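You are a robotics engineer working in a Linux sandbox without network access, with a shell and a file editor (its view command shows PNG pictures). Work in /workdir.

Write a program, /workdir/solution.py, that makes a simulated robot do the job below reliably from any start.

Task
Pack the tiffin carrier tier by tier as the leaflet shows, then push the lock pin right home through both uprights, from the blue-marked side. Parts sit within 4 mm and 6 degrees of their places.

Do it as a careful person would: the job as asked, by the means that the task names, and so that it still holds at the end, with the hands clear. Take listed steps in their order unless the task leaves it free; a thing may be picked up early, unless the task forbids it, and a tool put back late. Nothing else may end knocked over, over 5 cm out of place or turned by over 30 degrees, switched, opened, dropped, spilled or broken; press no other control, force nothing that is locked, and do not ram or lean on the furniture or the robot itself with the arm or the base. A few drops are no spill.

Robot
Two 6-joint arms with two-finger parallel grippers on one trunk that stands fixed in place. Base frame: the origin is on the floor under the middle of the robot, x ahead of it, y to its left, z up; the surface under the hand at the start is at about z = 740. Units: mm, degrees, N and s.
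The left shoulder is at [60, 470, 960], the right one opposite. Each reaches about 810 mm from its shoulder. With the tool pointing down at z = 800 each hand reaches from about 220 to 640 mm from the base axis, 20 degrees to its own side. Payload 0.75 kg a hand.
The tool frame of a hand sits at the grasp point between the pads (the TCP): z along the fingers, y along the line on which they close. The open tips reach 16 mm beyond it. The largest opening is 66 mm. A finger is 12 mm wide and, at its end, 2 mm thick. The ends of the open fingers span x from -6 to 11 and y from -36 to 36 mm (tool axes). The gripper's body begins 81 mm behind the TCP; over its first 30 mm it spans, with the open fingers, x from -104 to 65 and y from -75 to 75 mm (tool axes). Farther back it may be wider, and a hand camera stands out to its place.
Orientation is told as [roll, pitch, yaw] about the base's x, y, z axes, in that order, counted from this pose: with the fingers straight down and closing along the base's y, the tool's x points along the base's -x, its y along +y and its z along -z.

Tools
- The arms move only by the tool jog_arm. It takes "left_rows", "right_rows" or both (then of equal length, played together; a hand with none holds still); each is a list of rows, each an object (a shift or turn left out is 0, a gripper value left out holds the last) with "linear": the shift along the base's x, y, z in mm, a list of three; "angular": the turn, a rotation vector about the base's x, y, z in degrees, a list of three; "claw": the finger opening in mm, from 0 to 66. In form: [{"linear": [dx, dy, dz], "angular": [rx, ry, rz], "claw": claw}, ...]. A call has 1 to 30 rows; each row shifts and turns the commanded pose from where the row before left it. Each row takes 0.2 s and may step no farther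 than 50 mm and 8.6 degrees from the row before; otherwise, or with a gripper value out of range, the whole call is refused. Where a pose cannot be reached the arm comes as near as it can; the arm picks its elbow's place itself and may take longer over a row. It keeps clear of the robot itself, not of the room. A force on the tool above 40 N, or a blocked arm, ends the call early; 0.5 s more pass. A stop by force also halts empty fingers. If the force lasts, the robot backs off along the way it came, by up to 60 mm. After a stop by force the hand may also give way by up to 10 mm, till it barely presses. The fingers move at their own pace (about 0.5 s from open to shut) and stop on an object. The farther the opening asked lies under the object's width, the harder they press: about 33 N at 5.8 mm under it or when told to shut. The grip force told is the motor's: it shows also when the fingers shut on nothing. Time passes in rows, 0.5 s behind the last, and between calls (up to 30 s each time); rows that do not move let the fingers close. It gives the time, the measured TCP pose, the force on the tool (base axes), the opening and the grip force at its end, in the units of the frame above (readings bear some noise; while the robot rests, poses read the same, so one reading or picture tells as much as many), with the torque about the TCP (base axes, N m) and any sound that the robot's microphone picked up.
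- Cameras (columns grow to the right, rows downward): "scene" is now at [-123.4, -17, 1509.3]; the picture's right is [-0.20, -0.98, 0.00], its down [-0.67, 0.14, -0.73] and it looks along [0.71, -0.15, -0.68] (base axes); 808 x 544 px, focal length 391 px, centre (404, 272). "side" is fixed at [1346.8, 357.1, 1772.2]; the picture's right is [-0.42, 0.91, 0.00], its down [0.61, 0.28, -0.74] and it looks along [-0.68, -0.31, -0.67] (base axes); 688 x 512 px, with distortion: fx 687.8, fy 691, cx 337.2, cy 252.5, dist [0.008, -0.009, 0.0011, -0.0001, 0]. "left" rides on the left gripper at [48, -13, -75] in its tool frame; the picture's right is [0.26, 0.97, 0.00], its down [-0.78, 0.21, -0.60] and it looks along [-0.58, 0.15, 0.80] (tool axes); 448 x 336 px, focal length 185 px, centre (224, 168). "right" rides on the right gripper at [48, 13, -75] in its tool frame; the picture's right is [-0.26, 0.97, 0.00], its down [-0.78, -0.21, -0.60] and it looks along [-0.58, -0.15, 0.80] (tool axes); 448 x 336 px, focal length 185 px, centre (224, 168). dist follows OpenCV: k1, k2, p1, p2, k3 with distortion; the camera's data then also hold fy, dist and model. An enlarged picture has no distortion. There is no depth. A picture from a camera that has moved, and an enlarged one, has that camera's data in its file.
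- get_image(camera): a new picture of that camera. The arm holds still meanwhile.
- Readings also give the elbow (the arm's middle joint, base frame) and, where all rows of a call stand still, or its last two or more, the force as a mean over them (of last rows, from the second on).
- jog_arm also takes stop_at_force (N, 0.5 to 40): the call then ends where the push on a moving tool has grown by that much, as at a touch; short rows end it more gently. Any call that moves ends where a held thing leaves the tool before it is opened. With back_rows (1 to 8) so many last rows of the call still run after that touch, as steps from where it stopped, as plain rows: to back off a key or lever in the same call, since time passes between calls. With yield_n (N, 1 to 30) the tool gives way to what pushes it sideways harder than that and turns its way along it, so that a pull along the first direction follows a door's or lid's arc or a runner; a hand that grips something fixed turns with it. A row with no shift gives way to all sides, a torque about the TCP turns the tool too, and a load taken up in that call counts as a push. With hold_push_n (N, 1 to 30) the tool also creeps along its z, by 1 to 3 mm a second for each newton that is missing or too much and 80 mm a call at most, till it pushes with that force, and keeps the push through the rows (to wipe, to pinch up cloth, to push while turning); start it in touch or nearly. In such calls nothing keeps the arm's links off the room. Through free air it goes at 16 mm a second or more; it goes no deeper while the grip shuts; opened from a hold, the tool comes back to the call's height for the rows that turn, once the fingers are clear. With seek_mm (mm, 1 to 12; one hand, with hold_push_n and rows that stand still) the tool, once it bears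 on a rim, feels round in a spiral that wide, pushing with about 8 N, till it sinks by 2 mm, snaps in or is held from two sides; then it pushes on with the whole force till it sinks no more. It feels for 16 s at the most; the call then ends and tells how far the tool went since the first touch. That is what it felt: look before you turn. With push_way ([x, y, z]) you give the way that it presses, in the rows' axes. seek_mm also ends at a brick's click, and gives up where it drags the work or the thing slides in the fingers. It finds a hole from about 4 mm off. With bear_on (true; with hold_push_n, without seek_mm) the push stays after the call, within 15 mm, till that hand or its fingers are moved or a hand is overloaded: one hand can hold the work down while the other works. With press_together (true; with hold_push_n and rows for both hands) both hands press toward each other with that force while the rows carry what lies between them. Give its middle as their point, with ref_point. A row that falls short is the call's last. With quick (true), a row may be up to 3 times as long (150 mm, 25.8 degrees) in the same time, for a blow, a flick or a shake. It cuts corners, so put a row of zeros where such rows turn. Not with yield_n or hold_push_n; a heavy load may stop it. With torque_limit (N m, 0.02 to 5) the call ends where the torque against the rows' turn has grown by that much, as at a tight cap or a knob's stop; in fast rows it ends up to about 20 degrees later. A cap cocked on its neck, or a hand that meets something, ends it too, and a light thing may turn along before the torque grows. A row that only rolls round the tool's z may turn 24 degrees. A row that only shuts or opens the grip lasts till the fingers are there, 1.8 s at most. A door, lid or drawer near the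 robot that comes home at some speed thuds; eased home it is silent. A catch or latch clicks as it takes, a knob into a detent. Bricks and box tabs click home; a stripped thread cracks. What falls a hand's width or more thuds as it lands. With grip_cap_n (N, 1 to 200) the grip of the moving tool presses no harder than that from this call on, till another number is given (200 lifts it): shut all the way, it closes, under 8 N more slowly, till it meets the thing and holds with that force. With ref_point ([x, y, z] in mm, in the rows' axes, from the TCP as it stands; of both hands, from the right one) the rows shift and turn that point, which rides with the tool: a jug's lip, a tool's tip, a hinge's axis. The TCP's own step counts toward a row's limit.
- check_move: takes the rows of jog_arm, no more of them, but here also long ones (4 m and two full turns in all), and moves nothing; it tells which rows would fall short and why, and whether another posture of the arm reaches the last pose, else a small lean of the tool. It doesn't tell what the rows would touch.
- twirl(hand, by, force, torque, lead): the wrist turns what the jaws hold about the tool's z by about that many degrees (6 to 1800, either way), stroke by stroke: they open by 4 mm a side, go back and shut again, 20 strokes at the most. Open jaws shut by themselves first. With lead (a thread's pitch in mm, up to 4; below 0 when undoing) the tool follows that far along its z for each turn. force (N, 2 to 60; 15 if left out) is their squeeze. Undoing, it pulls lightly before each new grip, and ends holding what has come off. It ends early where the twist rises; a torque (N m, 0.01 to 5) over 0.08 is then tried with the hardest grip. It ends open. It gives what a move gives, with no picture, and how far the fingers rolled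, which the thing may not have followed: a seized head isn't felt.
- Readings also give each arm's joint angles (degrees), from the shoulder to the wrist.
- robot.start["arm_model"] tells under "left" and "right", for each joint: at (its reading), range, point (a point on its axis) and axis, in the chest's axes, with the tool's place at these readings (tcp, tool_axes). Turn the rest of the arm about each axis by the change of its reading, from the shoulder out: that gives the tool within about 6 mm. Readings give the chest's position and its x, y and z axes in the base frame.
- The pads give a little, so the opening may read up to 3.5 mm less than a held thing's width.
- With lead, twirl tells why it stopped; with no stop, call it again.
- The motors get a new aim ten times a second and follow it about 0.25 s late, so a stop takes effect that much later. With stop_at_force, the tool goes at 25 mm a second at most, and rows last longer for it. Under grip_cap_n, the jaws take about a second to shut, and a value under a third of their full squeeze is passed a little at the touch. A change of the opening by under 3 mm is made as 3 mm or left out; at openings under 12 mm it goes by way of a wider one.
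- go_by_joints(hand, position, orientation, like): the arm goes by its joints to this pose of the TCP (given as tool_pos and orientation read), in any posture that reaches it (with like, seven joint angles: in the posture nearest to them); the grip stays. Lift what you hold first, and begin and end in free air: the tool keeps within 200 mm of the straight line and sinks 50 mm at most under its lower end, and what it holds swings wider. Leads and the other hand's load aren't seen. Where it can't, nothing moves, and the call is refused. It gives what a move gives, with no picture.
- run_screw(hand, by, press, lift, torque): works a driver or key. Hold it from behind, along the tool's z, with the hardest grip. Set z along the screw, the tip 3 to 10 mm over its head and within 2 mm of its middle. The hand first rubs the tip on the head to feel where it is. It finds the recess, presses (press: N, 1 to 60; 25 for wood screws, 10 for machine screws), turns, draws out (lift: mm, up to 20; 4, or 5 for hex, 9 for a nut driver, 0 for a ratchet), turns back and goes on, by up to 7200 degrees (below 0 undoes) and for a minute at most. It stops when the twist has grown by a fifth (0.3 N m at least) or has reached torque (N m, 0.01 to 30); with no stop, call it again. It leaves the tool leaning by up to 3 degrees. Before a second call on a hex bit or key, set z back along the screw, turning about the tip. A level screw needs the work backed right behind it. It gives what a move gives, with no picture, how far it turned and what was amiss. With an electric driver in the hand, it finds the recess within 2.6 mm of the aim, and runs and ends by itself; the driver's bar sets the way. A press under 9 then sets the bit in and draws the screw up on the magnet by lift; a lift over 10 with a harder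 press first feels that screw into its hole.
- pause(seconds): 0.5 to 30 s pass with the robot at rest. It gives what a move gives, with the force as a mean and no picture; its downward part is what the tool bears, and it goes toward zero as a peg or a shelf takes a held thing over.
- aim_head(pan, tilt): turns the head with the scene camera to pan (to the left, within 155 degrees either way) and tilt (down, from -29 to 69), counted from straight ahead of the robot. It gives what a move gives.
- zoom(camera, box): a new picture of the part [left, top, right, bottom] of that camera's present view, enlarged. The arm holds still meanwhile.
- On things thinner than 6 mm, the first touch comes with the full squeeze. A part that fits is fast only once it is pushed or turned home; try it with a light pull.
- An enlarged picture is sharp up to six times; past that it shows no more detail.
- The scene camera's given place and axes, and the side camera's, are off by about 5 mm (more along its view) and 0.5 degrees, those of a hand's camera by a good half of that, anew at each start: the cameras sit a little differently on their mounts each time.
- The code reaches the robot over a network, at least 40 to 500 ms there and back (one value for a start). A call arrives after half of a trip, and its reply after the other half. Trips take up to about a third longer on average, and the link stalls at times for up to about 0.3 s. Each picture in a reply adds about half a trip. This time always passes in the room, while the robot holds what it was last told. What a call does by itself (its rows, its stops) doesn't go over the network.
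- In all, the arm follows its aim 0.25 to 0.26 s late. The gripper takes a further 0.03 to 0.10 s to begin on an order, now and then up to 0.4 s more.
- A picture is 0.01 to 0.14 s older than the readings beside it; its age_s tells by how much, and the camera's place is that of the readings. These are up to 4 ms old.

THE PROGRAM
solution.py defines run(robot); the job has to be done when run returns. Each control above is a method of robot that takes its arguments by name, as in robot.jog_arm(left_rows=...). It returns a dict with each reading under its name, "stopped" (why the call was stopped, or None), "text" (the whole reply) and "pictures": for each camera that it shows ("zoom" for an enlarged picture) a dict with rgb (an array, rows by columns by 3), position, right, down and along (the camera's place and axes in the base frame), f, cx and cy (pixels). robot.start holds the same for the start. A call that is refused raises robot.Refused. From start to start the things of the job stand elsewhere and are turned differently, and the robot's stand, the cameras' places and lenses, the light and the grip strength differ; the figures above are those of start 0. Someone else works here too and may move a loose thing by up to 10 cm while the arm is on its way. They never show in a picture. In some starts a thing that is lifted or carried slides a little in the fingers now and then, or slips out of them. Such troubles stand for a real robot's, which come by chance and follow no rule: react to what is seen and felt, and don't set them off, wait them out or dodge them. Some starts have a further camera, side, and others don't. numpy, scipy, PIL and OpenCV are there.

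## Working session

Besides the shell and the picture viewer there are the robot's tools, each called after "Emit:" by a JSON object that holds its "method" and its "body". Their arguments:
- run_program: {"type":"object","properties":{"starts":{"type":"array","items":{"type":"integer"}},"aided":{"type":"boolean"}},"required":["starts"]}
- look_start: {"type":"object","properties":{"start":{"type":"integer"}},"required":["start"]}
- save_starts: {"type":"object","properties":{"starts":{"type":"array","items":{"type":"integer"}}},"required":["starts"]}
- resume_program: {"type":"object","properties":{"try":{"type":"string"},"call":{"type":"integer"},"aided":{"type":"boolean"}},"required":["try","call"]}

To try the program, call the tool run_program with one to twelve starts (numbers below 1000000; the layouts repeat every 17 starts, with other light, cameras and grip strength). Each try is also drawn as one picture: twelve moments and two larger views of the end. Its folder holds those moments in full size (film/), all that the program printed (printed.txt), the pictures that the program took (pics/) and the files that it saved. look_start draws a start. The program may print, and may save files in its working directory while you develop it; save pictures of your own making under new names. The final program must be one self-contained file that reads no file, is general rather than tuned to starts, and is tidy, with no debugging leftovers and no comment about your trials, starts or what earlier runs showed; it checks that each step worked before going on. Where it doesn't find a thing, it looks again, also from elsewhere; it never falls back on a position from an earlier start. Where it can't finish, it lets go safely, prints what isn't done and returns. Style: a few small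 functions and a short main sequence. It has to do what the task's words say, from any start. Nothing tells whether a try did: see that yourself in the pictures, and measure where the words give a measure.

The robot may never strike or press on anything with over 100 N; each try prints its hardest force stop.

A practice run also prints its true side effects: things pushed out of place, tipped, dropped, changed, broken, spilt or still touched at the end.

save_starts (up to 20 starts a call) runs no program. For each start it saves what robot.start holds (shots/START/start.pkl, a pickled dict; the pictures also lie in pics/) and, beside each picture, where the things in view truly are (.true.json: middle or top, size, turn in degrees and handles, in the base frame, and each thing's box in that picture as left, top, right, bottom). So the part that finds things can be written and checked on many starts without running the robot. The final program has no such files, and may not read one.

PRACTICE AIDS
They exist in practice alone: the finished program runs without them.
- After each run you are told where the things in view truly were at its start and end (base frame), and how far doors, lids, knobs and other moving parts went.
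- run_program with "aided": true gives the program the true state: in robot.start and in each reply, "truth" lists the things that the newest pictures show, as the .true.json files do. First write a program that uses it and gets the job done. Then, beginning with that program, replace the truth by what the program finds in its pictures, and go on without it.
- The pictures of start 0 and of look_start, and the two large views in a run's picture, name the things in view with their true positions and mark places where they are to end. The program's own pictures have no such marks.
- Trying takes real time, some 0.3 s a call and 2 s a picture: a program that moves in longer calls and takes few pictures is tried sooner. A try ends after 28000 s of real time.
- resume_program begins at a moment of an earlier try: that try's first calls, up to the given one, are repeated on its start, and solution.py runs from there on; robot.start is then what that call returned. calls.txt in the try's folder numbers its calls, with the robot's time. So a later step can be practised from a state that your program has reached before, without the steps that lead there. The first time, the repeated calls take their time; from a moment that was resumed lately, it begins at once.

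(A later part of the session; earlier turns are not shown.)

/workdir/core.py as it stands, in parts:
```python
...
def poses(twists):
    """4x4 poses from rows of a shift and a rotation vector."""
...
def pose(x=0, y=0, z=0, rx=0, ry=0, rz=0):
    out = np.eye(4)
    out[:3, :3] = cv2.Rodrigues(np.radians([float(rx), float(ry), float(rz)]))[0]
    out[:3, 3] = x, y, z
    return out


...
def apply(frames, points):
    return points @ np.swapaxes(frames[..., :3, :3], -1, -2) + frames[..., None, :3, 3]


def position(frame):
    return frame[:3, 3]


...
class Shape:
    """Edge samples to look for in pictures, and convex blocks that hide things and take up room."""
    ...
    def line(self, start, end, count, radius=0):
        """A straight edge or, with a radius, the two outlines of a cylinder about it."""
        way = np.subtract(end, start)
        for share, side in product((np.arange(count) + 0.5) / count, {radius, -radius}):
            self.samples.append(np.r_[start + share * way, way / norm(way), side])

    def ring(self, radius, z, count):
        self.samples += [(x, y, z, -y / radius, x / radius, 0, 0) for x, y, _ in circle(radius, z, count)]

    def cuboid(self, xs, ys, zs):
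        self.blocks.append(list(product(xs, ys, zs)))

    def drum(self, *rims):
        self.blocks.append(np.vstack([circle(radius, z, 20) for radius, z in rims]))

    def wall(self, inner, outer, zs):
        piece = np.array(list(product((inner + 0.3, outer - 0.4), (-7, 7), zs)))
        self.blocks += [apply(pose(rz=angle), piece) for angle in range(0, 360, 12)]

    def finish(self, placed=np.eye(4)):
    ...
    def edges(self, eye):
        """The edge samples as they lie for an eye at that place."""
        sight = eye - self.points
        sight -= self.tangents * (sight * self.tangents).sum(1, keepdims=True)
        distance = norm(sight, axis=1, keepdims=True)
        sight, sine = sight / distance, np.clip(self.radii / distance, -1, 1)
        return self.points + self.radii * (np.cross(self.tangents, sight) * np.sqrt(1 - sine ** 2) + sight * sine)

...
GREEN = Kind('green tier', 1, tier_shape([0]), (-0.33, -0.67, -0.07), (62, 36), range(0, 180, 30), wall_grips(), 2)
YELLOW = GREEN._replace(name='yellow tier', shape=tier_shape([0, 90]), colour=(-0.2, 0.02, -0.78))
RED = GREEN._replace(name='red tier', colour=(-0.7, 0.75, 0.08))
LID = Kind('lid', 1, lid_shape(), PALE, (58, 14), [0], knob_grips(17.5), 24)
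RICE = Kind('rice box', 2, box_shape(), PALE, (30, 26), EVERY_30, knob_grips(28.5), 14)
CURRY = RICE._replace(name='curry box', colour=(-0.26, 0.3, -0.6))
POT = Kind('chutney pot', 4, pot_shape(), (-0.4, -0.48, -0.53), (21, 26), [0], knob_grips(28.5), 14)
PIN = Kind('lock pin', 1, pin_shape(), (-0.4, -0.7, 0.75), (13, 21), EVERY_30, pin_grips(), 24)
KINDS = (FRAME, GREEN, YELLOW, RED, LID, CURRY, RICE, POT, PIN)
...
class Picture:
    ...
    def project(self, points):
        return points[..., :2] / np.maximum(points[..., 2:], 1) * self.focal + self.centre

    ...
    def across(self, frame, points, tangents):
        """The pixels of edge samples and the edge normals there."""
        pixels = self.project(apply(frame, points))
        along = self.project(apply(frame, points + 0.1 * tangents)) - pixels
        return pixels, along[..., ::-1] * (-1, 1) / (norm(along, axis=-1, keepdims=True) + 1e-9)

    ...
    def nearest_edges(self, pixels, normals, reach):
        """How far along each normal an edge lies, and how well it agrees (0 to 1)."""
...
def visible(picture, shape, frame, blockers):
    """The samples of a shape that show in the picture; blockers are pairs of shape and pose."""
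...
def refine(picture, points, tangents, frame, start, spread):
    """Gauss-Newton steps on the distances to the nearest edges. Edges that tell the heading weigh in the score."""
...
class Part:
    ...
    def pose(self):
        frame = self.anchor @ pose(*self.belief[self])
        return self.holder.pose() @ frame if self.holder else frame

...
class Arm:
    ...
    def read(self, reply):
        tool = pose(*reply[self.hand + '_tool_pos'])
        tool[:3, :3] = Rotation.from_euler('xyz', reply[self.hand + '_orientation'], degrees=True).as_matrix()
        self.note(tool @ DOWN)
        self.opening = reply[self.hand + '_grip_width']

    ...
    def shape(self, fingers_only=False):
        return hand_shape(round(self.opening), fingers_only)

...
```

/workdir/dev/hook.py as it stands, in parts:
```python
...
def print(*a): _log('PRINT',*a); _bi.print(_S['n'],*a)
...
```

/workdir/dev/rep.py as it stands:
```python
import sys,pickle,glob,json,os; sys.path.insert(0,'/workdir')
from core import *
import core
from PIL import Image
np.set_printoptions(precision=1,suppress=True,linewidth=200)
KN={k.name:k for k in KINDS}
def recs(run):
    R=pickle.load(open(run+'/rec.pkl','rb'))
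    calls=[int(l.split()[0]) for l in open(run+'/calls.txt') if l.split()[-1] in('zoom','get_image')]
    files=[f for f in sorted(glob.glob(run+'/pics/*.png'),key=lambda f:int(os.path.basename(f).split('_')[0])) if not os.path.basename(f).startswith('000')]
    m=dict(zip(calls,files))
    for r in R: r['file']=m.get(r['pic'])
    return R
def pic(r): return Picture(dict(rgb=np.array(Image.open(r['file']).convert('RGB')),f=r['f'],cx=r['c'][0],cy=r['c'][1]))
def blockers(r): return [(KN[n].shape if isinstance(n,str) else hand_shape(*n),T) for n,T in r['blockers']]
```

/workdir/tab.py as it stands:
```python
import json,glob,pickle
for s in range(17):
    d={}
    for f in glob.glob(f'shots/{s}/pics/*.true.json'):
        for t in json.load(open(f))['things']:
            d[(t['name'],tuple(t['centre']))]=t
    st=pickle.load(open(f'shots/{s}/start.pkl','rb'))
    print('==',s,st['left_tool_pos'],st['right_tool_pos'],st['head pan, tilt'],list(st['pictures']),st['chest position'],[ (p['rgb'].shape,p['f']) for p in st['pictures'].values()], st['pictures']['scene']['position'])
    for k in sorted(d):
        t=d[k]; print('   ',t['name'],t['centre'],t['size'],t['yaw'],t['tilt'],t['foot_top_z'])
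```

View /workdir/pics/m.png

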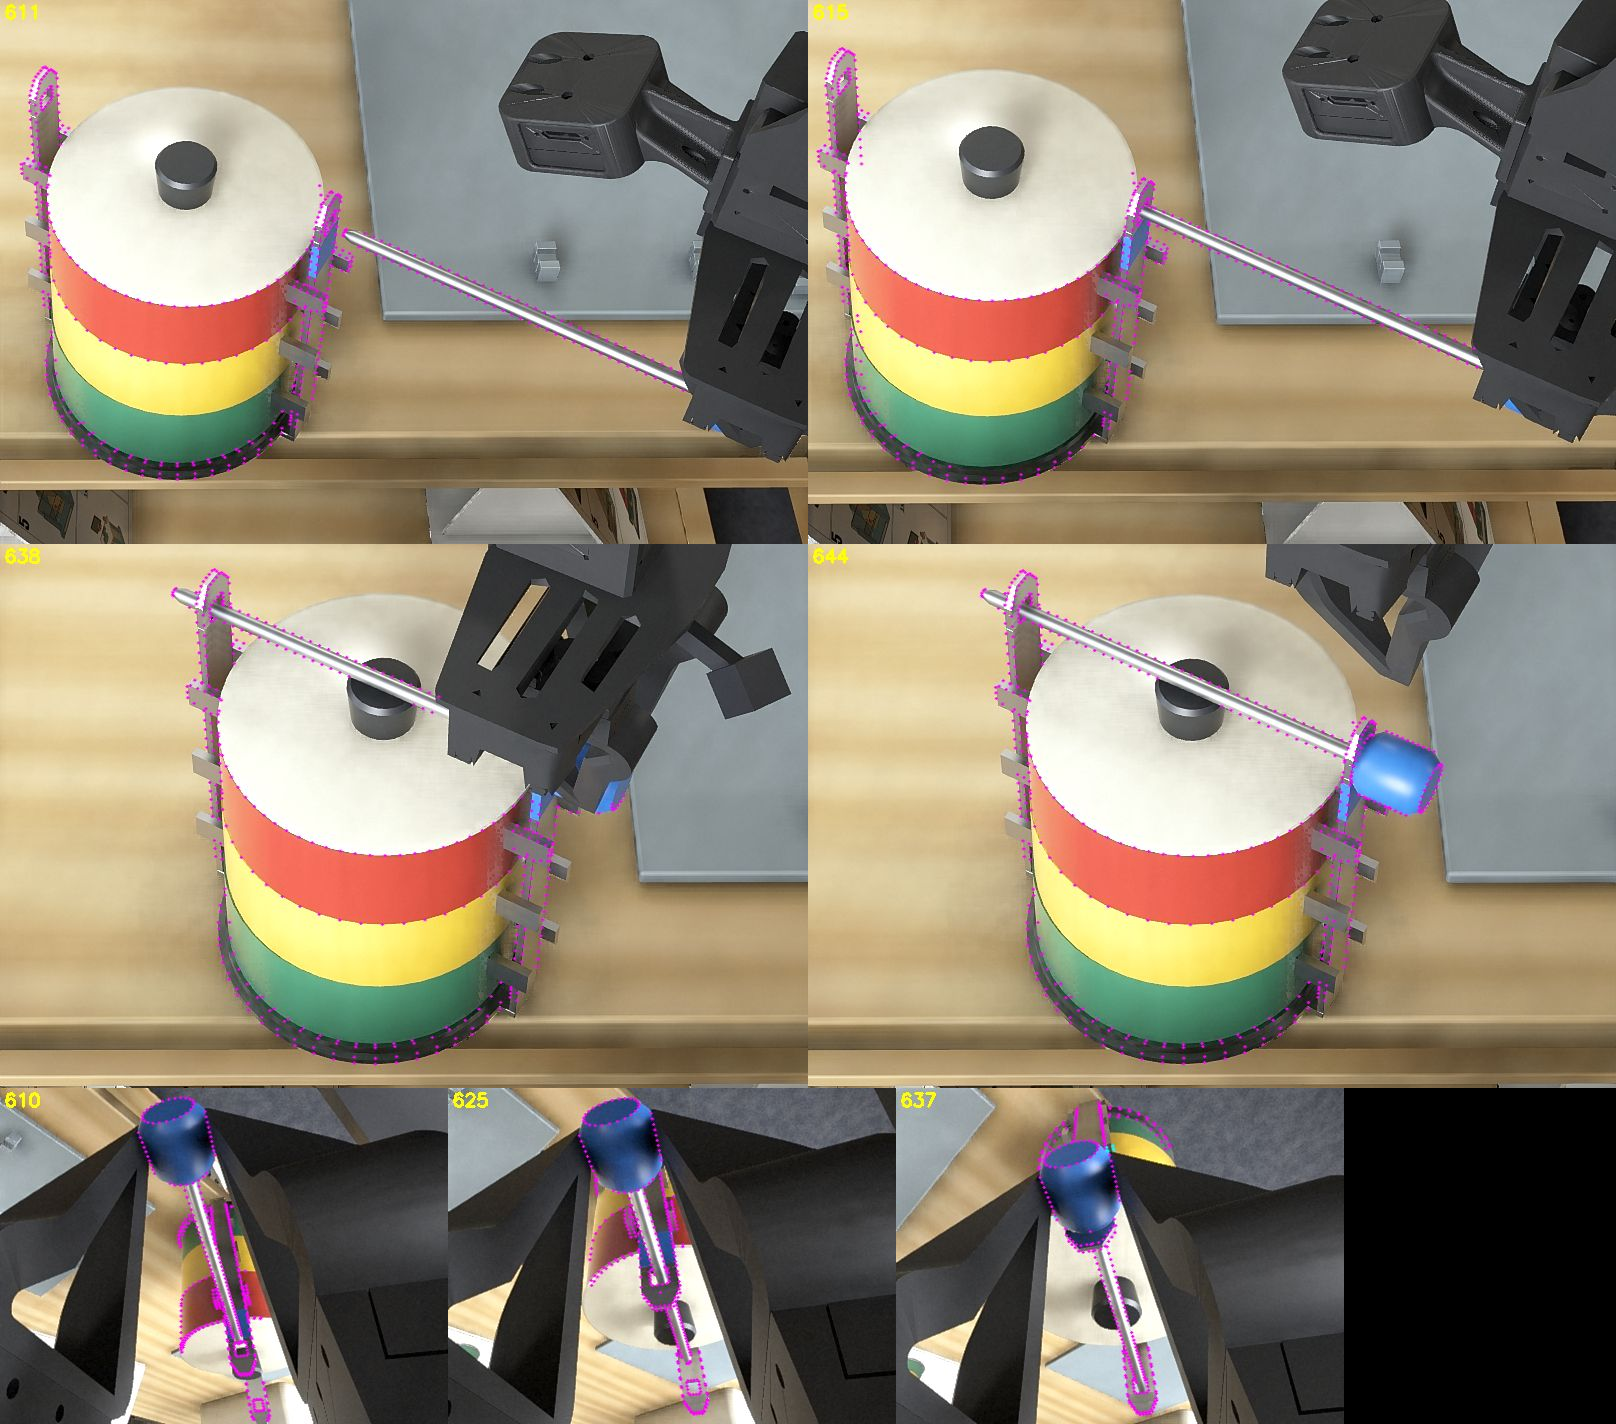

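```bash
cd /workdir/dev; cat > r3.py <<'E'
from rep import *
ims=[]
for run in('016_start1','016_start0'):
    R=[r for r in recs('/workdir/runs/'+run) if r['kind']=='lid' and r['ok']]
    print([(r['pic'],r['tag'][:5]) for r in R][:60])
    for r in R:
        if r['pic'] in({'016_start1':(15,525,531,540)}.get(run,(12,578,640,641))):
            im=np.array(Image.open(r['file']).convert('RGB')); p=pic(r); u=p.project(apply(r['pose'],LID.shape.corners)); lo=np.maximum(u.min(0)-10,0).astype(int); hi=(u.max(0)+10).astype(int)
            im=im[lo[1]:hi[1],lo[0]:hi[0]]; s=520/max(im.shape); im=cv2.resize(im,None,fx=s,fy=s,interpolation=cv2.INTER_CUBIC); ims.append(im)
W=np.zeros((1040,1560,3),np.uint8)
for i,im in enumerate(ims[:6]): W[i//3*520:i//3*520+im.shape[0],i%3*520:i%3*520+im.shape[1]]=im
cv2.imwrite('../pics/m.png',W[...,::-1])
E
python3 r3.py | cut -c1-700
```

```text
[(12, 'find '), (47, 'scene'), (87, 'scene'), (525, 'left/'), (527, 'left/'), (531, 'left/'), (533, 'left/'), (535, 'left/'), (536, 'scene'), (538, 'left/'), (539, 'scene'), (543, 'left/'), (544, 'scene'), (547, 'left/'), (548, 'scene'), (550, 'left/'), (551, 'scene'), (555, 'left/'), (556, 'scene'), (558, 'left/'), (559, 'scene'), (564, 'left/'), (565, 'scene'), (567, 'left/'), (568, 'scene'), (572, 'left/'), (573, 'scene'), (575, 'left/'), (576, 'scene'), (581, 'left/'), (582, 'scene')]
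[(12, 'find '), (59, 'scene'), (98, 'scene'), (341, 'scene'), (382, 'scene'), (574, 'left/'), (577, 'left/'), (584, 'left/'), (586, 'left/'), (589, 'left/'), (590, 'scene'), (592, 'left/'), (593, 'scene'), (595, 'left/'), (596, 'scene'), (598, 'left/'), (599, 'scene'), (602, 'left/'), (603, 'scene'), (605, 'left/'), (606, 'scene'), (611, 'left/'), (612, 'scene'), (617, 'left/'), (618, 'scene'), (620, 'left/'), (621, 'scene'), (626, 'left/'), (627, 'scene'), (631, 'scene'), (637, 'right'), (639, 'right'), (643, 'right'), (645, 'right'), (648, 'right'), (649, 'scene'), (651, 'right'), (652, 'scene'), (654, 'right'), (655, 'scene'), (660, 'right'), (661, 'scene'), (664, 'right'), (665, 'scene')
```

```bash
cd /workdir/dev; sed -i "s/(15,525,531,540)/(12,525,535,582)/; s/(12,578,640,641)/(12,584)/; s/^    print.*$//" r3.py; python3 r3.py
```

```text
(no output)
```

View /workdir/pics/m.png

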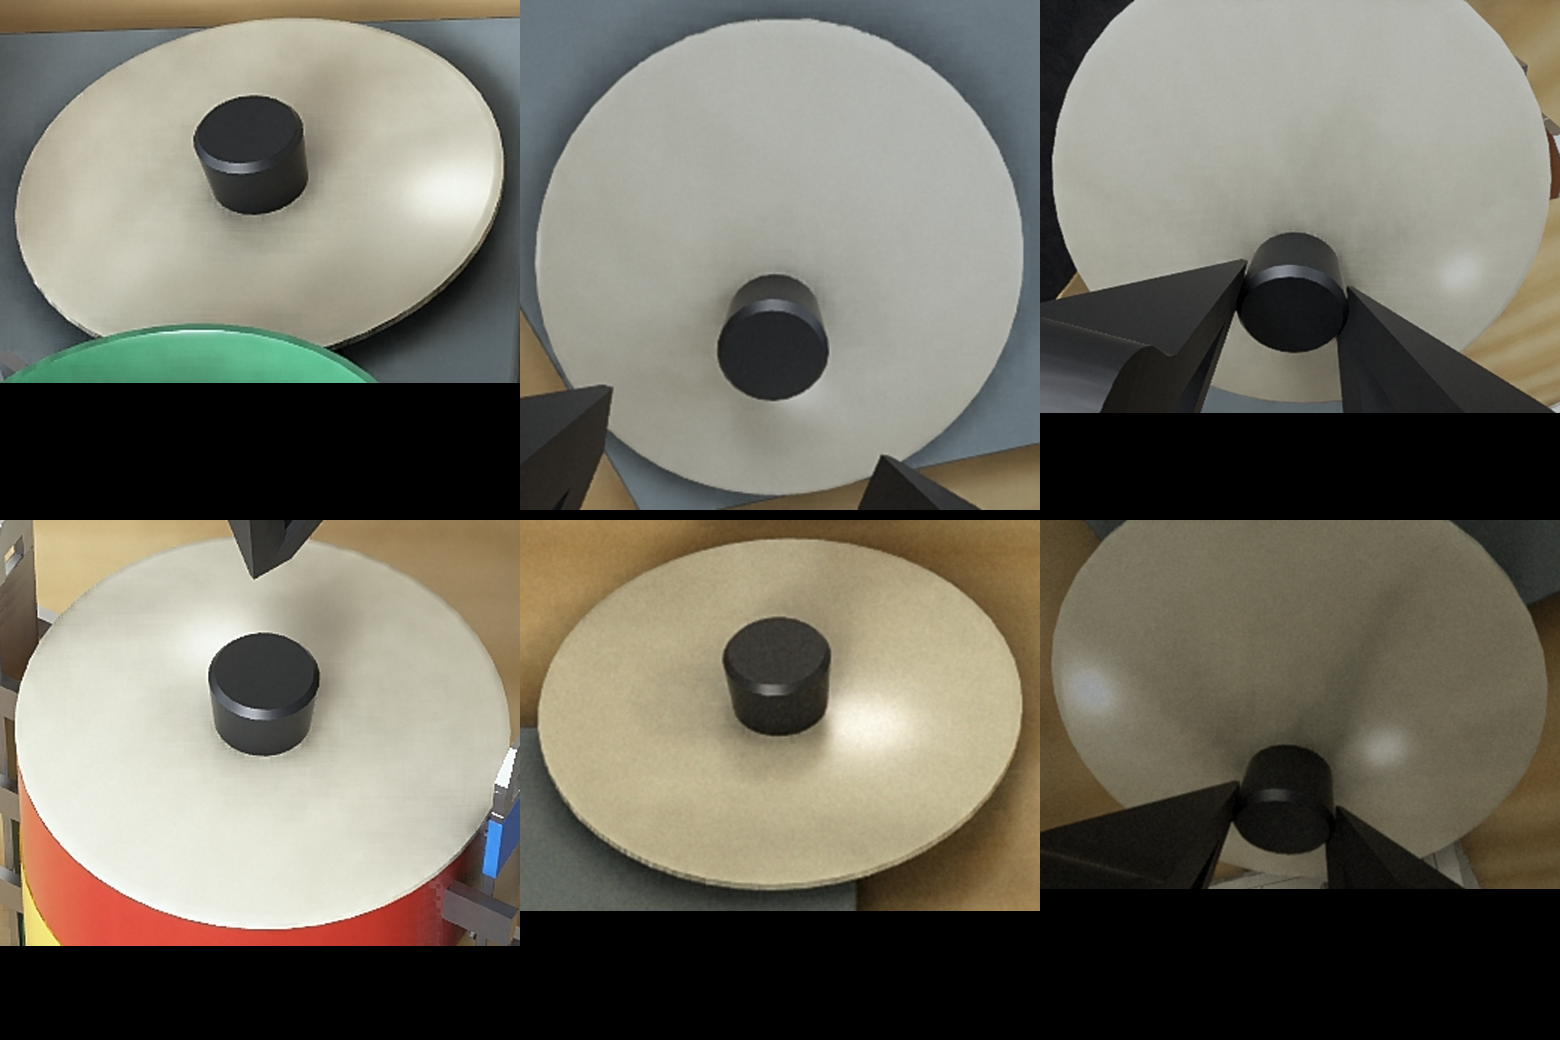

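```bash
cd /workdir/dev; cat > shapefit.py <<'E'
from rep import *
import random
def lid(p):
    s=Shape(); s.ring(60,p['lo'],72); s.ring(p['rt'],p['hi'],72); s.drum((54,0),(60,p['lo']),(p['rt'],p['hi']))
    return knob(s,p,26,p['hi2'])
def knob(s,p,top,foot):
    for r,z in((p['k']-p['c'],top),(p['k'],top-p['c2']),(p['kf'],foot)): s.ring(r,z,24)
    s.line((0,0,foot),(0,0,top-p['c2']),5,radius=(p['k']+p['kf'])/2); s.drum((p['kf'],foot-1),(p['k'],top-p['c2']),(p['k']-p['c'],top)); return s.finish()
def pot(p):
    s=Shape()
    for r,z,n in((p['rt'],p['hi'],48),(21,p['lo'],32),(p['rb'],p['ft'],16)): s.ring(r,z,n)
    s.line((0,0,5),(0,0,17),4,radius=p['rb']); s.drum((p['rb'],p['ft']),(p['rb'],19)); s.drum((21,p['lo']),(p['rt'],p['hi']))
    return knob(s,p,34,p['hi'])
def box(p):
    s=Shape(); a=np.linspace(p['a'],180-p['a'],13)*np.pi/180; o=np.c_[55*np.cos(a),p['ry']*np.sin(a)-p['ky']]
    for z,sh in((p['hi'],4),(p['lo'],2),(p['ft'],1)):
        for i in range(13): s.line((*o[i-1],z),(*o[i],z),sh if i else 8*sh)
    s.blocks.append([(*c,z) for c in o for z in(p['ft'],p['hi'])]); return knob(s,p,34,p['hi'])
def tier(p,div):
    s=Shape()
    for r,z,n in((60,48,72),(p['ri'],48,72),(60,p['ft'],48),(p['rf'],p['fl'],48)): s.ring(r,z,n)
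    s.line((0,0,5),(0,0,48),8,radius=60); s.drum((58,0),(58,p['fl'])); s.wall(58,60,(p['ft'],48))
    for a in div:
        for y in(p['dw'],-p['dw']): s.line(*apply(pose(rz=a),np.array([(-56,y,p['dh']),(56,y,p['dh'])])),20)
        s.blocks.append(apply(pose(rz=a),np.array(list(product((-57,57),(-p['dw'],p['dw']),(0,p['dh']))))))
    for e,d in product((1,-1),(1,-1)):
        for y in(d*p['y0'],d*p['y1']):
            s.line((e*60,y,p['z1']),(e*76,y,p['z1']),5); s.line((e*60,y,p['z0']),(e*76,y,p['z0']),3); s.line((e*p['x1'],y,p['z0']),(e*p['x1'],y,p['z1']),3)
        s.cuboid((e*59,e*p['x1']),(d*p['y0'],d*p['y1']),(p['z0'],p['z1']))
    return s.finish()
def frame(p):
    s=Shape()
    for r,z in((p['r'],p['h']),(p['r'],0),(p['ri'],p['h']),(p['rf'],p['fl'])): s.ring(r,z,48)
    s.drum((p['r'],0),(p['r'],3))
    for e,d in product((1,-1),(1,-1)):
        fs=(e*p['x0'],e*p['x1']); o=((d*p['w'],0),(d*p['w'],p['sh']),(d*p['wt'],179),(0,179))
        for x in fs:
            s.line((x,d*p['w'],10),(x,d*p['w'],171),28); s.line((x,*o[1]),(x,*o[2]),4); s.line((x,*o[2]),(x,*o[3]),2)
            s.line((x,d*p['hw'],p['hz']-4.5),(x,d*p['hw'],p['hz']+4.5),4); s.line((x,-4.5,p['hz']+d*p['hh']),(x,4.5,p['hz']+d*p['hh']),4)
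        s.blocks.append([(x,y,z) for x in fs for y,z in o+((-d,0),)])
    return s.finish()
def pin(p):
    s=Shape(); s.line((0,0,13),(0,0,163),40,radius=p['r']); s.line((0,0,-10),(0,0,10),10,radius=12)
    for r,z,n in((p['re'],-13,24),(p['rn'],p['hn'],24),(p['rt'],169,8)): s.ring(r,z,n)
    s.drum((p['re'],-13),(12,-10),(12,p['hn']-3),(p['rn'],p['hn'])); s.drum((p['r'],13),(p['r'],163),(p['rt'],169)); return s.finish(pose(ry=90))
K=dict(k=7.1,kf=7.1,c=1.3,c2=1.3)
M={'lid':(('lid',),lambda p,r:lid(p),dict(lo=5,hi=7.5,rt=59,hi2=8,k=12.5,kf=12,c=1.5,c2=1.5),('lo',)),
 'pot':(('chutney pot',),lambda p,r:pot(p),dict(rt=21,hi=21.2,lo=18.5,rb=20.1,ft=4,**K),()),
 'box':(('rice box','curry box'),lambda p,r:box(p),dict(a=2.8,ry=55,ky=25.7,hi=21.3,lo=18.3,ft=4,**K),()),
 'tier':(('red tier','yellow tier'),lambda p,r:tier(p,[0,90] if 'yel' in r['kind'] else [0]),dict(ri=58,ft=5,rf=58,fl=4.5,dw=1.2,dh=20,y0=11,y1=14,z0=29,z1=39,x1=76),()),
 'frame':(('frame',),lambda p,r:frame(p),dict(r=64,h=4.8,ri=59.4,rf=57,fl=3,x0=67.5,x1=70.5,w=9,sh=171,wt=4,hw=4.5,hh=4.5,hz=163.7),()),
 'pin':(('lock pin',),lambda p,r:pin(p),dict(r=3,re=9,rn=9,hn=13,rt=1.5),())}
def shown(p,s,T,bl):
    s2=s; P=s.edges(position(inv(T))); V,_=visible(p,s,T,bl+[(s,T)]); return np.flatnonzero((abs(P[:,None]-V[None]).sum(2)<1e-6).any(1))
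name=sys.argv[1]; kinds,fn,par,fixed=M[name]; random.seed(1)
R=[r for run in sys.argv[2:] for r in recs('/workdir/runs/'+run) if r['kind'] in kinds and r['ok'] and r['score']>.6]
A=[r for r in R if r['tag'].startswith(('left','right'))]; B=[r for r in R if not r['tag'].startswith(('left','right'))]
R=random.sample(A,min(20,len(A)))+random.sample(B,min(24,len(B))); P=[pic(r) for r in R]
keys=[k for k in par if k not in fixed]; p0=dict(par)
for it in range(7):
    H=np.eye(len(keys))*2.; g=np.array([2.*(p0[k]-par[k]) for k in keys]); sc=[]; cache={}
    for r,p in zip(R,P):
        if r['kind'] not in cache: cache[r['kind']]=[fn(par,r)]+[fn({**par,k:par[k]+.02},r) for k in keys]
        S=cache[r['kind']]; s=S[0]; T=r['pose']; i=shown(p,s,T,blockers(r)); eye=position(inv(T))
        if len(i)<30: continue
        f=refine(p,s.edges(eye)[i],s.tangents[i],T,T,np.diag([5,5,5,3,3,3.])**2); T=r['pose']=f.pose; sc.append(f.score); eye=position(inv(T))
        X=s.edges(eye)[i]; u,n=p.across(T,X,s.tangents[i]); o,w=p.nearest_edges(u,n,2.5 if it<3 else 1.5); w=w/(.25+(.15*p.focal/apply(T,X)[:,2])**2)*.2
        Jp=((p.project(apply(T@poses(.01*np.eye(6)),X))-u)*n).sum(2)/.01
        Js=np.array([((p.project(apply(T,t.edges(eye)[i]))-u)*n).sum(1)/.02 for t in S[1:]])
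        Hp=inv(Jp*w@Jp.T+np.eye(6)*.04); C=Js*w@Jp.T
        H+=Js*w@Js.T-C@Hp@C.T; g+=Js*w@o-C@Hp@(Jp*w@o)
    d=solve(H,g)*1.5
    for k,x in zip(keys,d): par[k]+=np.clip(x,-.6,.6)
    if it in(0,6): print(name,len(R),'%.3f'%np.mean(sc),' '.join('%s=%.2f'%kv for kv in par.items()))
E
for n in lid pot box; do python3 shapefit.py $n 016_start0 016_start1 015_start9; done > /tmp/a.txt & for n in tier frame pin; do python3 shapefit.py $n 016_start0 016_start1 015_start9; done; wait; cat /tmp/a.txt
```

```text
tier 44 0.729 ri=57.90 ft=4.49 rf=57.40 fl=5.10 dw=0.73 dh=19.48 y0=10.40 y1=13.93 z0=28.40 z1=38.40 x1=76.07
tier 44 0.830 ri=57.86 ft=4.75 rf=57.00 fl=5.54 dw=0.76 dh=19.84 y0=10.13 y1=13.77 z0=25.93 z1=37.89 x1=76.06
frame 44 0.773 r=64.35 h=4.20 ri=59.52 rf=57.31 fl=2.40 x0=67.69 x1=70.44 w=8.93 sh=170.89 wt=4.12 hw=4.22 hh=4.33 hz=163.63
frame 44 0.797 r=64.90 h=0.60 ri=59.39 rf=57.19 fl=2.40 x0=68.19 x1=71.02 w=9.01 sh=171.03 wt=4.26 hw=4.25 hh=4.33 hz=163.86
pin 44 0.817 r=2.84 re=9.08 rn=9.12 hn=13.10 rt=1.19
pin 44 0.819 r=2.89 re=9.03 rn=9.05 hn=13.07 rt=0.71
lid 44 0.665 lo=5.00 hi=6.90 rt=59.60 hi2=8.07 k=12.54 kf=11.96 c=0.90 c2=1.70
lid 44 0.872 lo=5.00 hi=5.21 rt=59.99 hi2=6.93 k=13.08 kf=11.47 c=1.37 c2=3.00
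pot 44 0.691 rt=20.87 hi=20.60 lo=17.90 rb=20.24 ft=3.40 k=7.47 kf=6.61 c=1.35 c2=1.90
pot 44 0.794 rt=20.88 hi=20.79 lo=17.84 rb=20.75 ft=3.18 k=7.47 kf=6.48 c=1.47 c2=2.10
box 44 0.776 a=2.76 ry=54.59 ky=25.51 hi=20.74 lo=17.70 ft=3.40 k=7.29 kf=6.50 c=1.32 c2=1.90
box 44 0.822 a=2.97 ry=54.82 ky=25.75 hi=21.00 lo=17.70 ft=3.58 k=7.27 kf=6.38 c=1.37 c2=2.46
```

```bash
cd /workdir/dev; python3 ../tab.py 2>/dev/null | head -0; cd ..; python3 tab.py | sed -n 1,18p | cut -c1-90 | awk '!s[$1$2]++' | tail -12; cd dev; python3 - <<'E'
s=open('shapefit.py').read()
s=s.replace("((p['r'],p['h']),(p['r'],0),(p['ri'],p['h']),(p['rf'],p['fl']))","((p['r1'],p['h']),(p['r'],0),(p['ri'],p['h2']),(p['rf'],p['fl']))")
s=s.replace("dict(r=64,h=4.8,ri=59.4,rf=57,fl=3,x0=67.5,x1=70.5,w=9,sh=171,wt=4,hw=4.5,hh=4.5,hz=163.7)","dict(r=65,r1=64,h=4.8,h2=4.8,ri=59.4,rf=57,fl=3.5,x0=68,x1=71,w=9,sh=171,wt=4.2,hw=4.25,hh=4.3,hz=163.8)")
s=s.replace("dict(ri=58,ft=5,rf=58,fl=4.5,dw=1.2,dh=20,y0=11,y1=14,z0=29,z1=39,x1=76)","dict(ri=58,ft=5,rf=57,fl=5.8,dw=.8,dh=20,y0=10.2,y1=13.8,z0=26,z1=38,x1=76)")
s=s.replace("dict(lo=5,hi=7.5,rt=59,hi2=8,k=12.5,kf=12,c=1.5,c2=1.5)","dict(lo=5,hi=7,rt=58.5,hi2=7.3,k=13,kf=11.5,c=1.4,c2=3)")
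open('shapefit.py','w').write(s)
E
python3 shapefit.py lid 016_start0 016_start1 015_start9 > /tmp/a.txt &  for n in tier frame; do python3 shapefit.py $n 016_start0 016_start1 015_start9; done; wait; cat /tmp/a.txt
python3 - <<'E'
from rep import *
ims=[]
for run,kind,tag,k in(('015_start9','frame','right',0),('016_start0','frame','scene',1),('016_start1','red tier','scene',0),('016_start1','yellow tier','left',0),('016_start1','chutney pot','right',0),('016_start1','curry box','right',0)):
    r=[r for r in recs('/workdir/runs/'+run) if r['kind']==kind and r['ok'] and r['tag'].startswith(tag)][k]
    C=KN[kind].shape.corners; C=C[C[:,2]<50]
    im=np.array(Image.open(r['file']).convert('RGB')); p=pic(r); u=p.project(apply(r['pose'],C)); lo=np.maximum(u.min(0)-10,0).astype(int); hi=(u.max(0)+10).astype(int)
    im=im[lo[1]:hi[1],lo[0]:hi[0]]; s=520/max(im.shape); im=cv2.resize(im,None,fx=s,fy=s,interpolation=cv2.INTER_CUBIC); ims.append((np.clip(im/np.percentile(im,99),0,1)**.8*255).astype(np.uint8))
W=np.zeros((1040,1560,3),np.uint8)
for i,im in enumerate(ims[:6]): W[i//3*520:i//3*520+im.shape[0],i%3*520:i%3*520+im.shape[1]]=im
cv2.imwrite('../pics/m.png',W[...,::-1])
E
```

```text
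    chutney pot [352.0, -58.0, 757.0] [42.0, 42.0, 34.0] 2.0 0 [740.0, 774.0]
    curry box [504.0, -439.0, 766.0] [110.0, 52.0, 34.0] -90.0 0 [749.0, 783.0]
    green tier [397.0, 118.0, 773.0] [152.0, 120.0, 48.0] 47.0 0 [749.0, 797.0]
    lock pin [363.0, -372.0, 761.0] [24.0, 24.0, 182.0] 93.0 90 [749.0, 773.0]
    pot board [475.0, -370.0, 750.0] [270.0, 280.0, 21.0] -90.0 0 [740.0, 761.0]
    red tier [538.0, 269.0, 773.0] [152.0, 120.0, 48.0] 47.0 0 [749.0, 797.0]
    rice box [398.0, -572.0, 757.0] [110.0, 52.0, 34.0] -169.0 0 [740.0, 774.0]
    tier board [468.0, 194.0, 744.0] [280.0, 280.0, 9.0] -88.0 0 [740.0, 749.0]
    tiffin frame [528.0, -103.0, 829.0] [141.0, 128.0, 179.0] -121.0 0 [740.0, 919.0]
    tiffin lid [609.0, 77.0, 762.0] [120.0, 121.0, 26.0] -172.0 0 [749.0, 775.0]
    yellow tier [392.0, 264.0, 773.0] [152.0, 120.0, 48.0] -43.0 0 [749.0, 797.0]
== 1 [330.8, 126.1, 1031.9] [273.7, -91.4, 1057.4] [-1.8, 51.9] ['scene', 'right', 'left',
tier 44 0.831 ri=57.92 ft=4.42 rf=56.88 fl=5.54 dw=0.69 dh=19.67 y0=10.15 y1=13.78 z0=25.89 z1=37.70 x1=76.07
tier 44 0.831 ri=57.85 ft=4.74 rf=56.91 fl=5.67 dw=0.75 dh=19.82 y0=10.12 y1=13.75 z0=25.84 z1=37.86 x1=76.05
frame 44 0.756 r=64.40 r1=64.17 h=4.20 h2=5.19 ri=59.41 rf=57.17 fl=2.90 x0=67.56 x1=70.40 w=8.90 sh=171.02 wt=4.26 hw=4.23 hh=4.30 hz=163.96
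frame 44 0.806 r=64.81 r1=64.88 h=0.60 h2=3.15 ri=59.41 rf=56.93 fl=2.90 x0=68.19 x1=71.02 w=9.03 sh=171.06 wt=4.31 hw=4.25 hh=4.32 hz=163.91
lid 44 0.667 lo=5.00 hi=6.40 rt=59.10 hi2=7.14 k=13.09 kf=11.41 c=1.40 c2=2.73
lid 44 0.872 lo=5.00 hi=5.20 rt=59.99 hi2=6.94 k=13.07 kf=11.46 c=1.38 c2=2.99Traceback (most recent call last):
  File "<stdin>", line 4, in <module>
IndexError: list index out of range
```

View /workdir/pics/m.png

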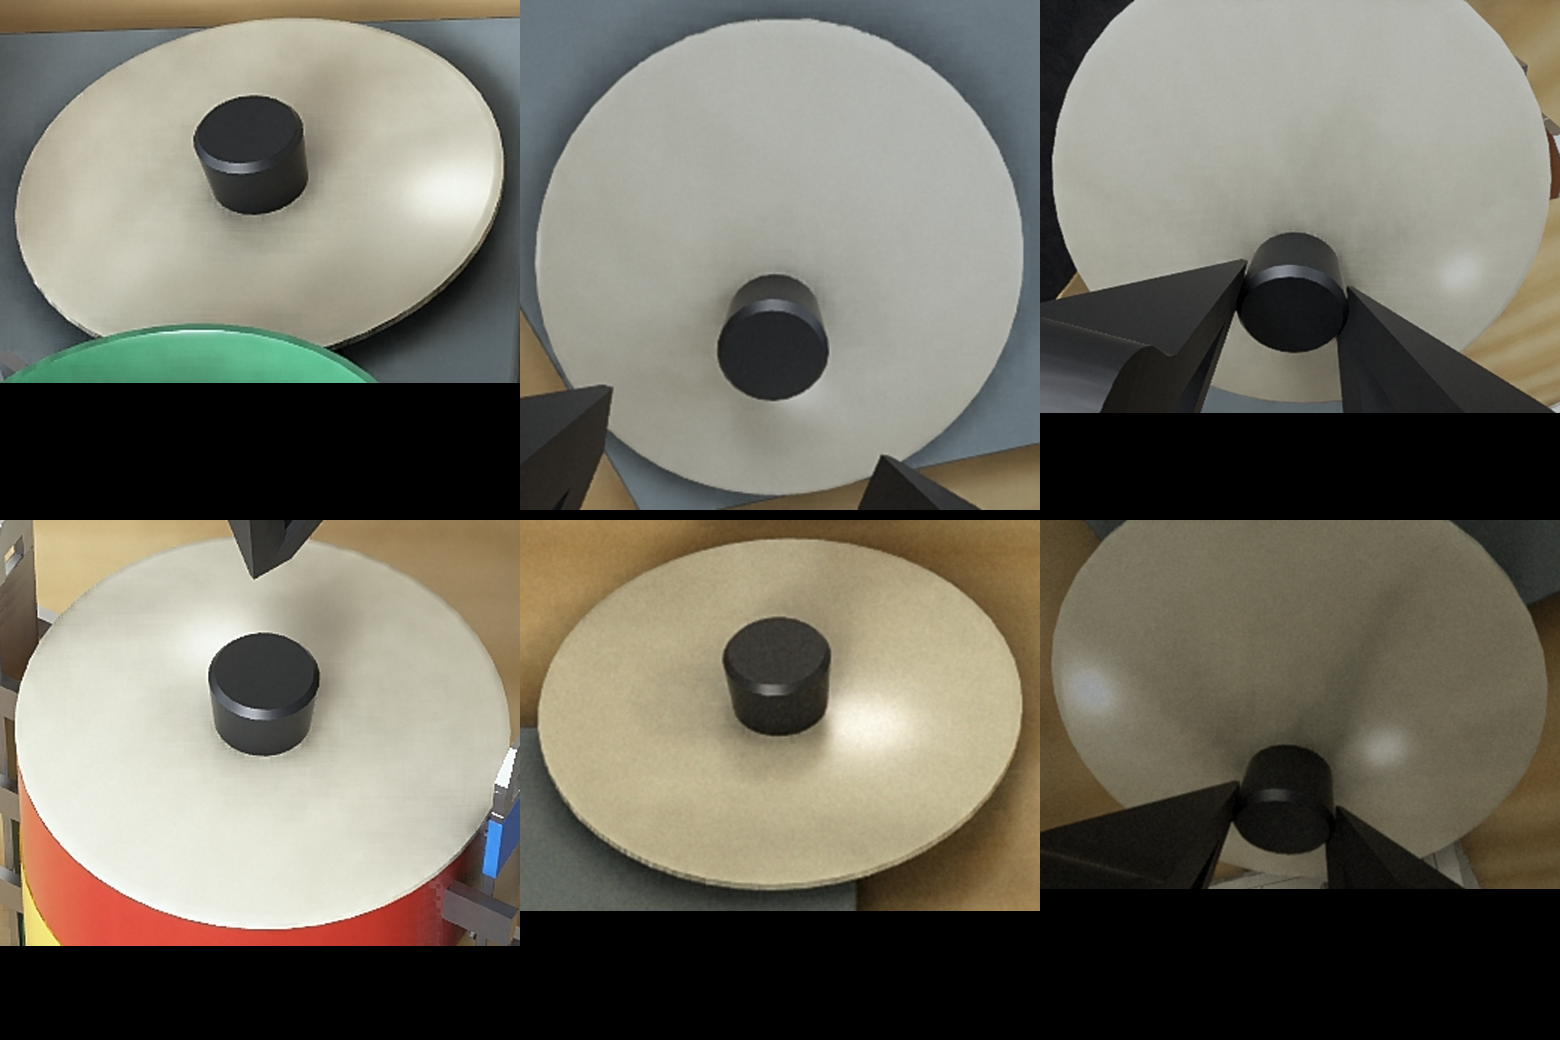

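```bash
cd /workdir/dev; cat > r4.py <<'E'
from rep import *
ims=[]
for run,kind,tag,k in(('015_start9','frame','right',0),('016_start0','frame','scene',1),('015_start9','frame','scene',1),('016_start1','yellow tier','left',0),('016_start1','chutney pot','right',0),('016_start1','red tier','scene',0)):
    r=[r for r in recs('/workdir/runs/'+run) if r['kind']==kind.replace('red','red') and r['ok'] and r['tag'].startswith(tag)][k]
    C=KN[kind].shape.corners; C=C[C[:,2]<50]
    im=np.array(Image.open(r['file']).convert('RGB')); p=pic(r); u=p.project(apply(r['pose'],C)); lo=np.maximum(u.min(0)-10,0).astype(int); hi=(u.max(0)+10).astype(int)
    im=im[lo[1]:hi[1],lo[0]:hi[0]]; s=500/max(im.shape); im=cv2.resize(im,None,fx=s,fy=s,interpolation=cv2.INTER_CUBIC); ims.append((np.clip(im/np.percentile(im,99),0,1)**.8*255).astype(np.uint8))
W=np.zeros((1000,1500,3),np.uint8)
for i,im in enumerate(ims[:6]): W[i//3*500:i//3*500+im.shape[0],i%3*500:i%3*500+im.shape[1]]=im
cv2.imwrite('../pics/m.png',W[...,::-1]); print('ok')
E
python3 r4.py
```

```text
ok
```

View /workdir/pics/m.png

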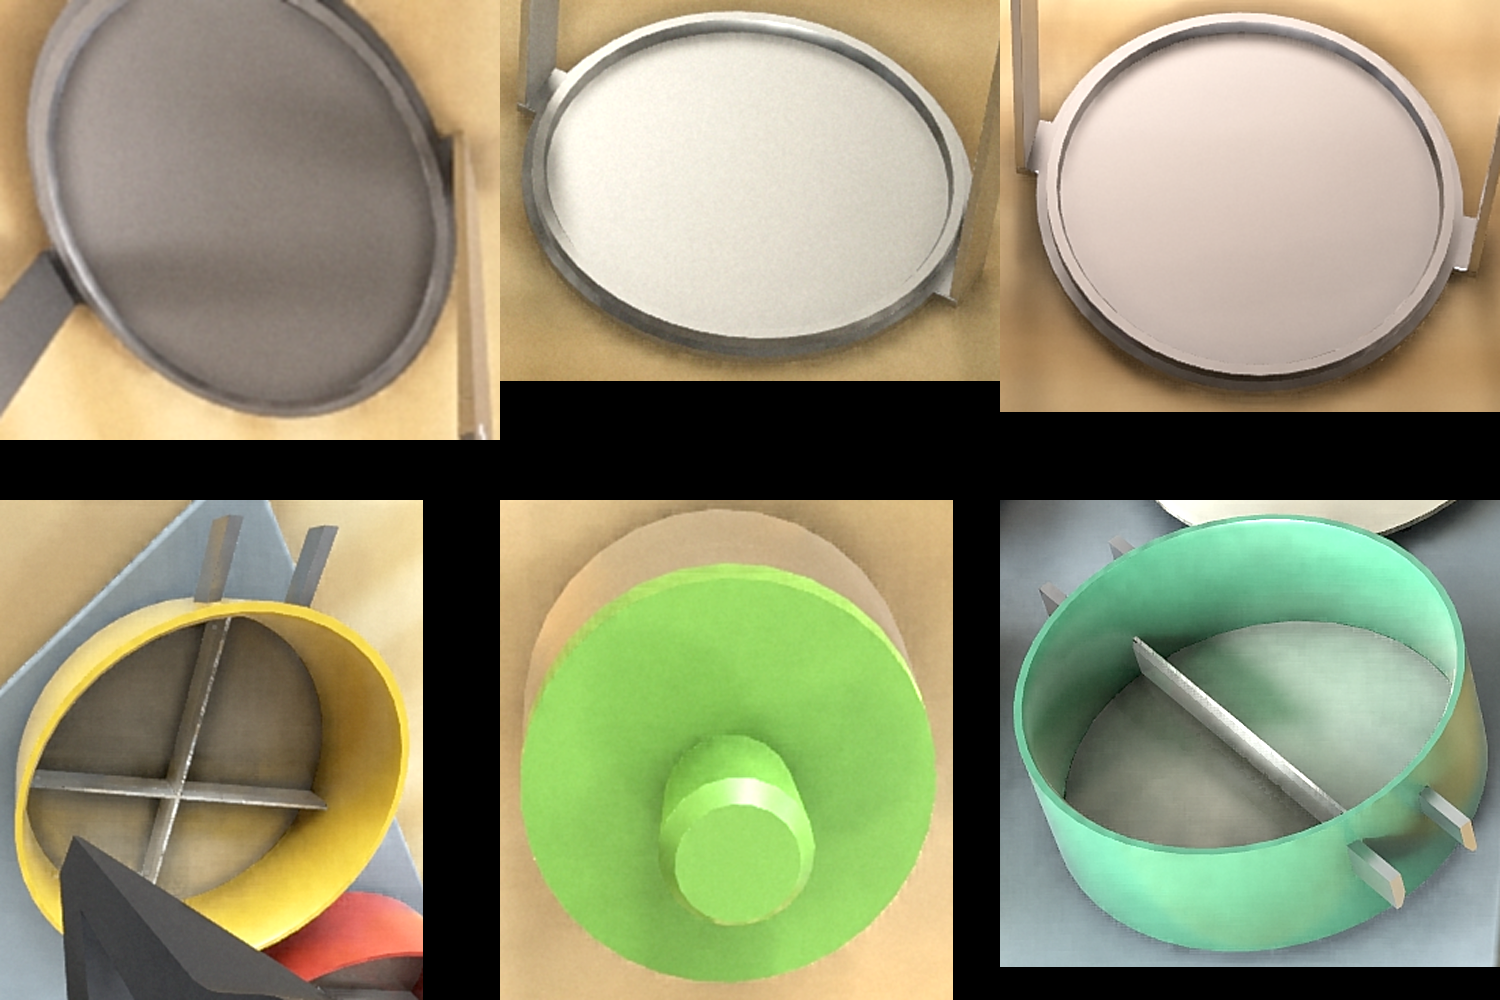

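```bash
cd /workdir/dev; python3 - <<'E'
s=open('shapefit.py').read()
s=s.replace("((p['r1'],p['h']),(p['r'],0),(p['ri'],p['h2']),(p['rf'],p['fl']))","((64,p['h']),(64,0),(p['r1'],p['h2']),(p['ri'],p['h2']),(p['rf'],p['fl']))")
s=s.replace("s.drum((p['r'],0),(p['r'],3))","s.drum((64,0),(64,p['h'])); s.wall(p['ri'],p['r1'],(3,p['h2']))")
s=s.replace("dict(r=65,r1=64,h=4.8,h2=4.8,ri=59.4,rf=57,fl=3.5,x0=68,x1=71,w=9,sh=171,wt=4.2,hw=4.25,hh=4.3,hz=163.8)","dict(r1=61.5,h=4,h2=float(os.environ.get('H',8)),ri=58,rf=57,fl=4,x0=67.5,x1=70.5,w=9,sh=171,wt=4.2,hw=4.25,hh=4.3,hz=163.8)")
open('shapefit.py','w').write(s)
E
H=7 python3 shapefit.py frame 016_start0 015_start0 014_start9 015_start9 & H=9 python3 shapefit.py frame 016_start0 015_start0 014_start9 015_start9; wait
```

```text
frame 44 0.791 r1=61.24 h=3.40 h2=8.40 ri=57.88 rf=57.05 fl=3.40 x0=67.56 x1=70.28 w=9.01 sh=170.46 wt=3.80 hw=4.29 hh=4.08 hz=163.46
frame 44 0.804 r1=61.08 h=0.34 h2=4.90 ri=57.75 rf=56.93 fl=0.14 x0=67.33 x1=70.14 w=9.00 sh=168.79 wt=2.75 hw=4.19 hh=4.20 hz=161.49
frame 44 0.774 r1=61.21 h=3.40 h2=6.40 ri=58.02 rf=56.98 fl=3.40 x0=67.55 x1=70.28 w=8.99 sh=170.47 wt=3.82 hw=4.26 hh=4.15 hz=163.39
frame 44 0.804 r1=61.02 h=0.28 h2=4.74 ri=57.80 rf=56.82 fl=0.07 x0=67.32 x1=70.13 w=8.99 sh=168.75 wt=2.60 hw=4.17 hh=4.16 hz=161.36
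```

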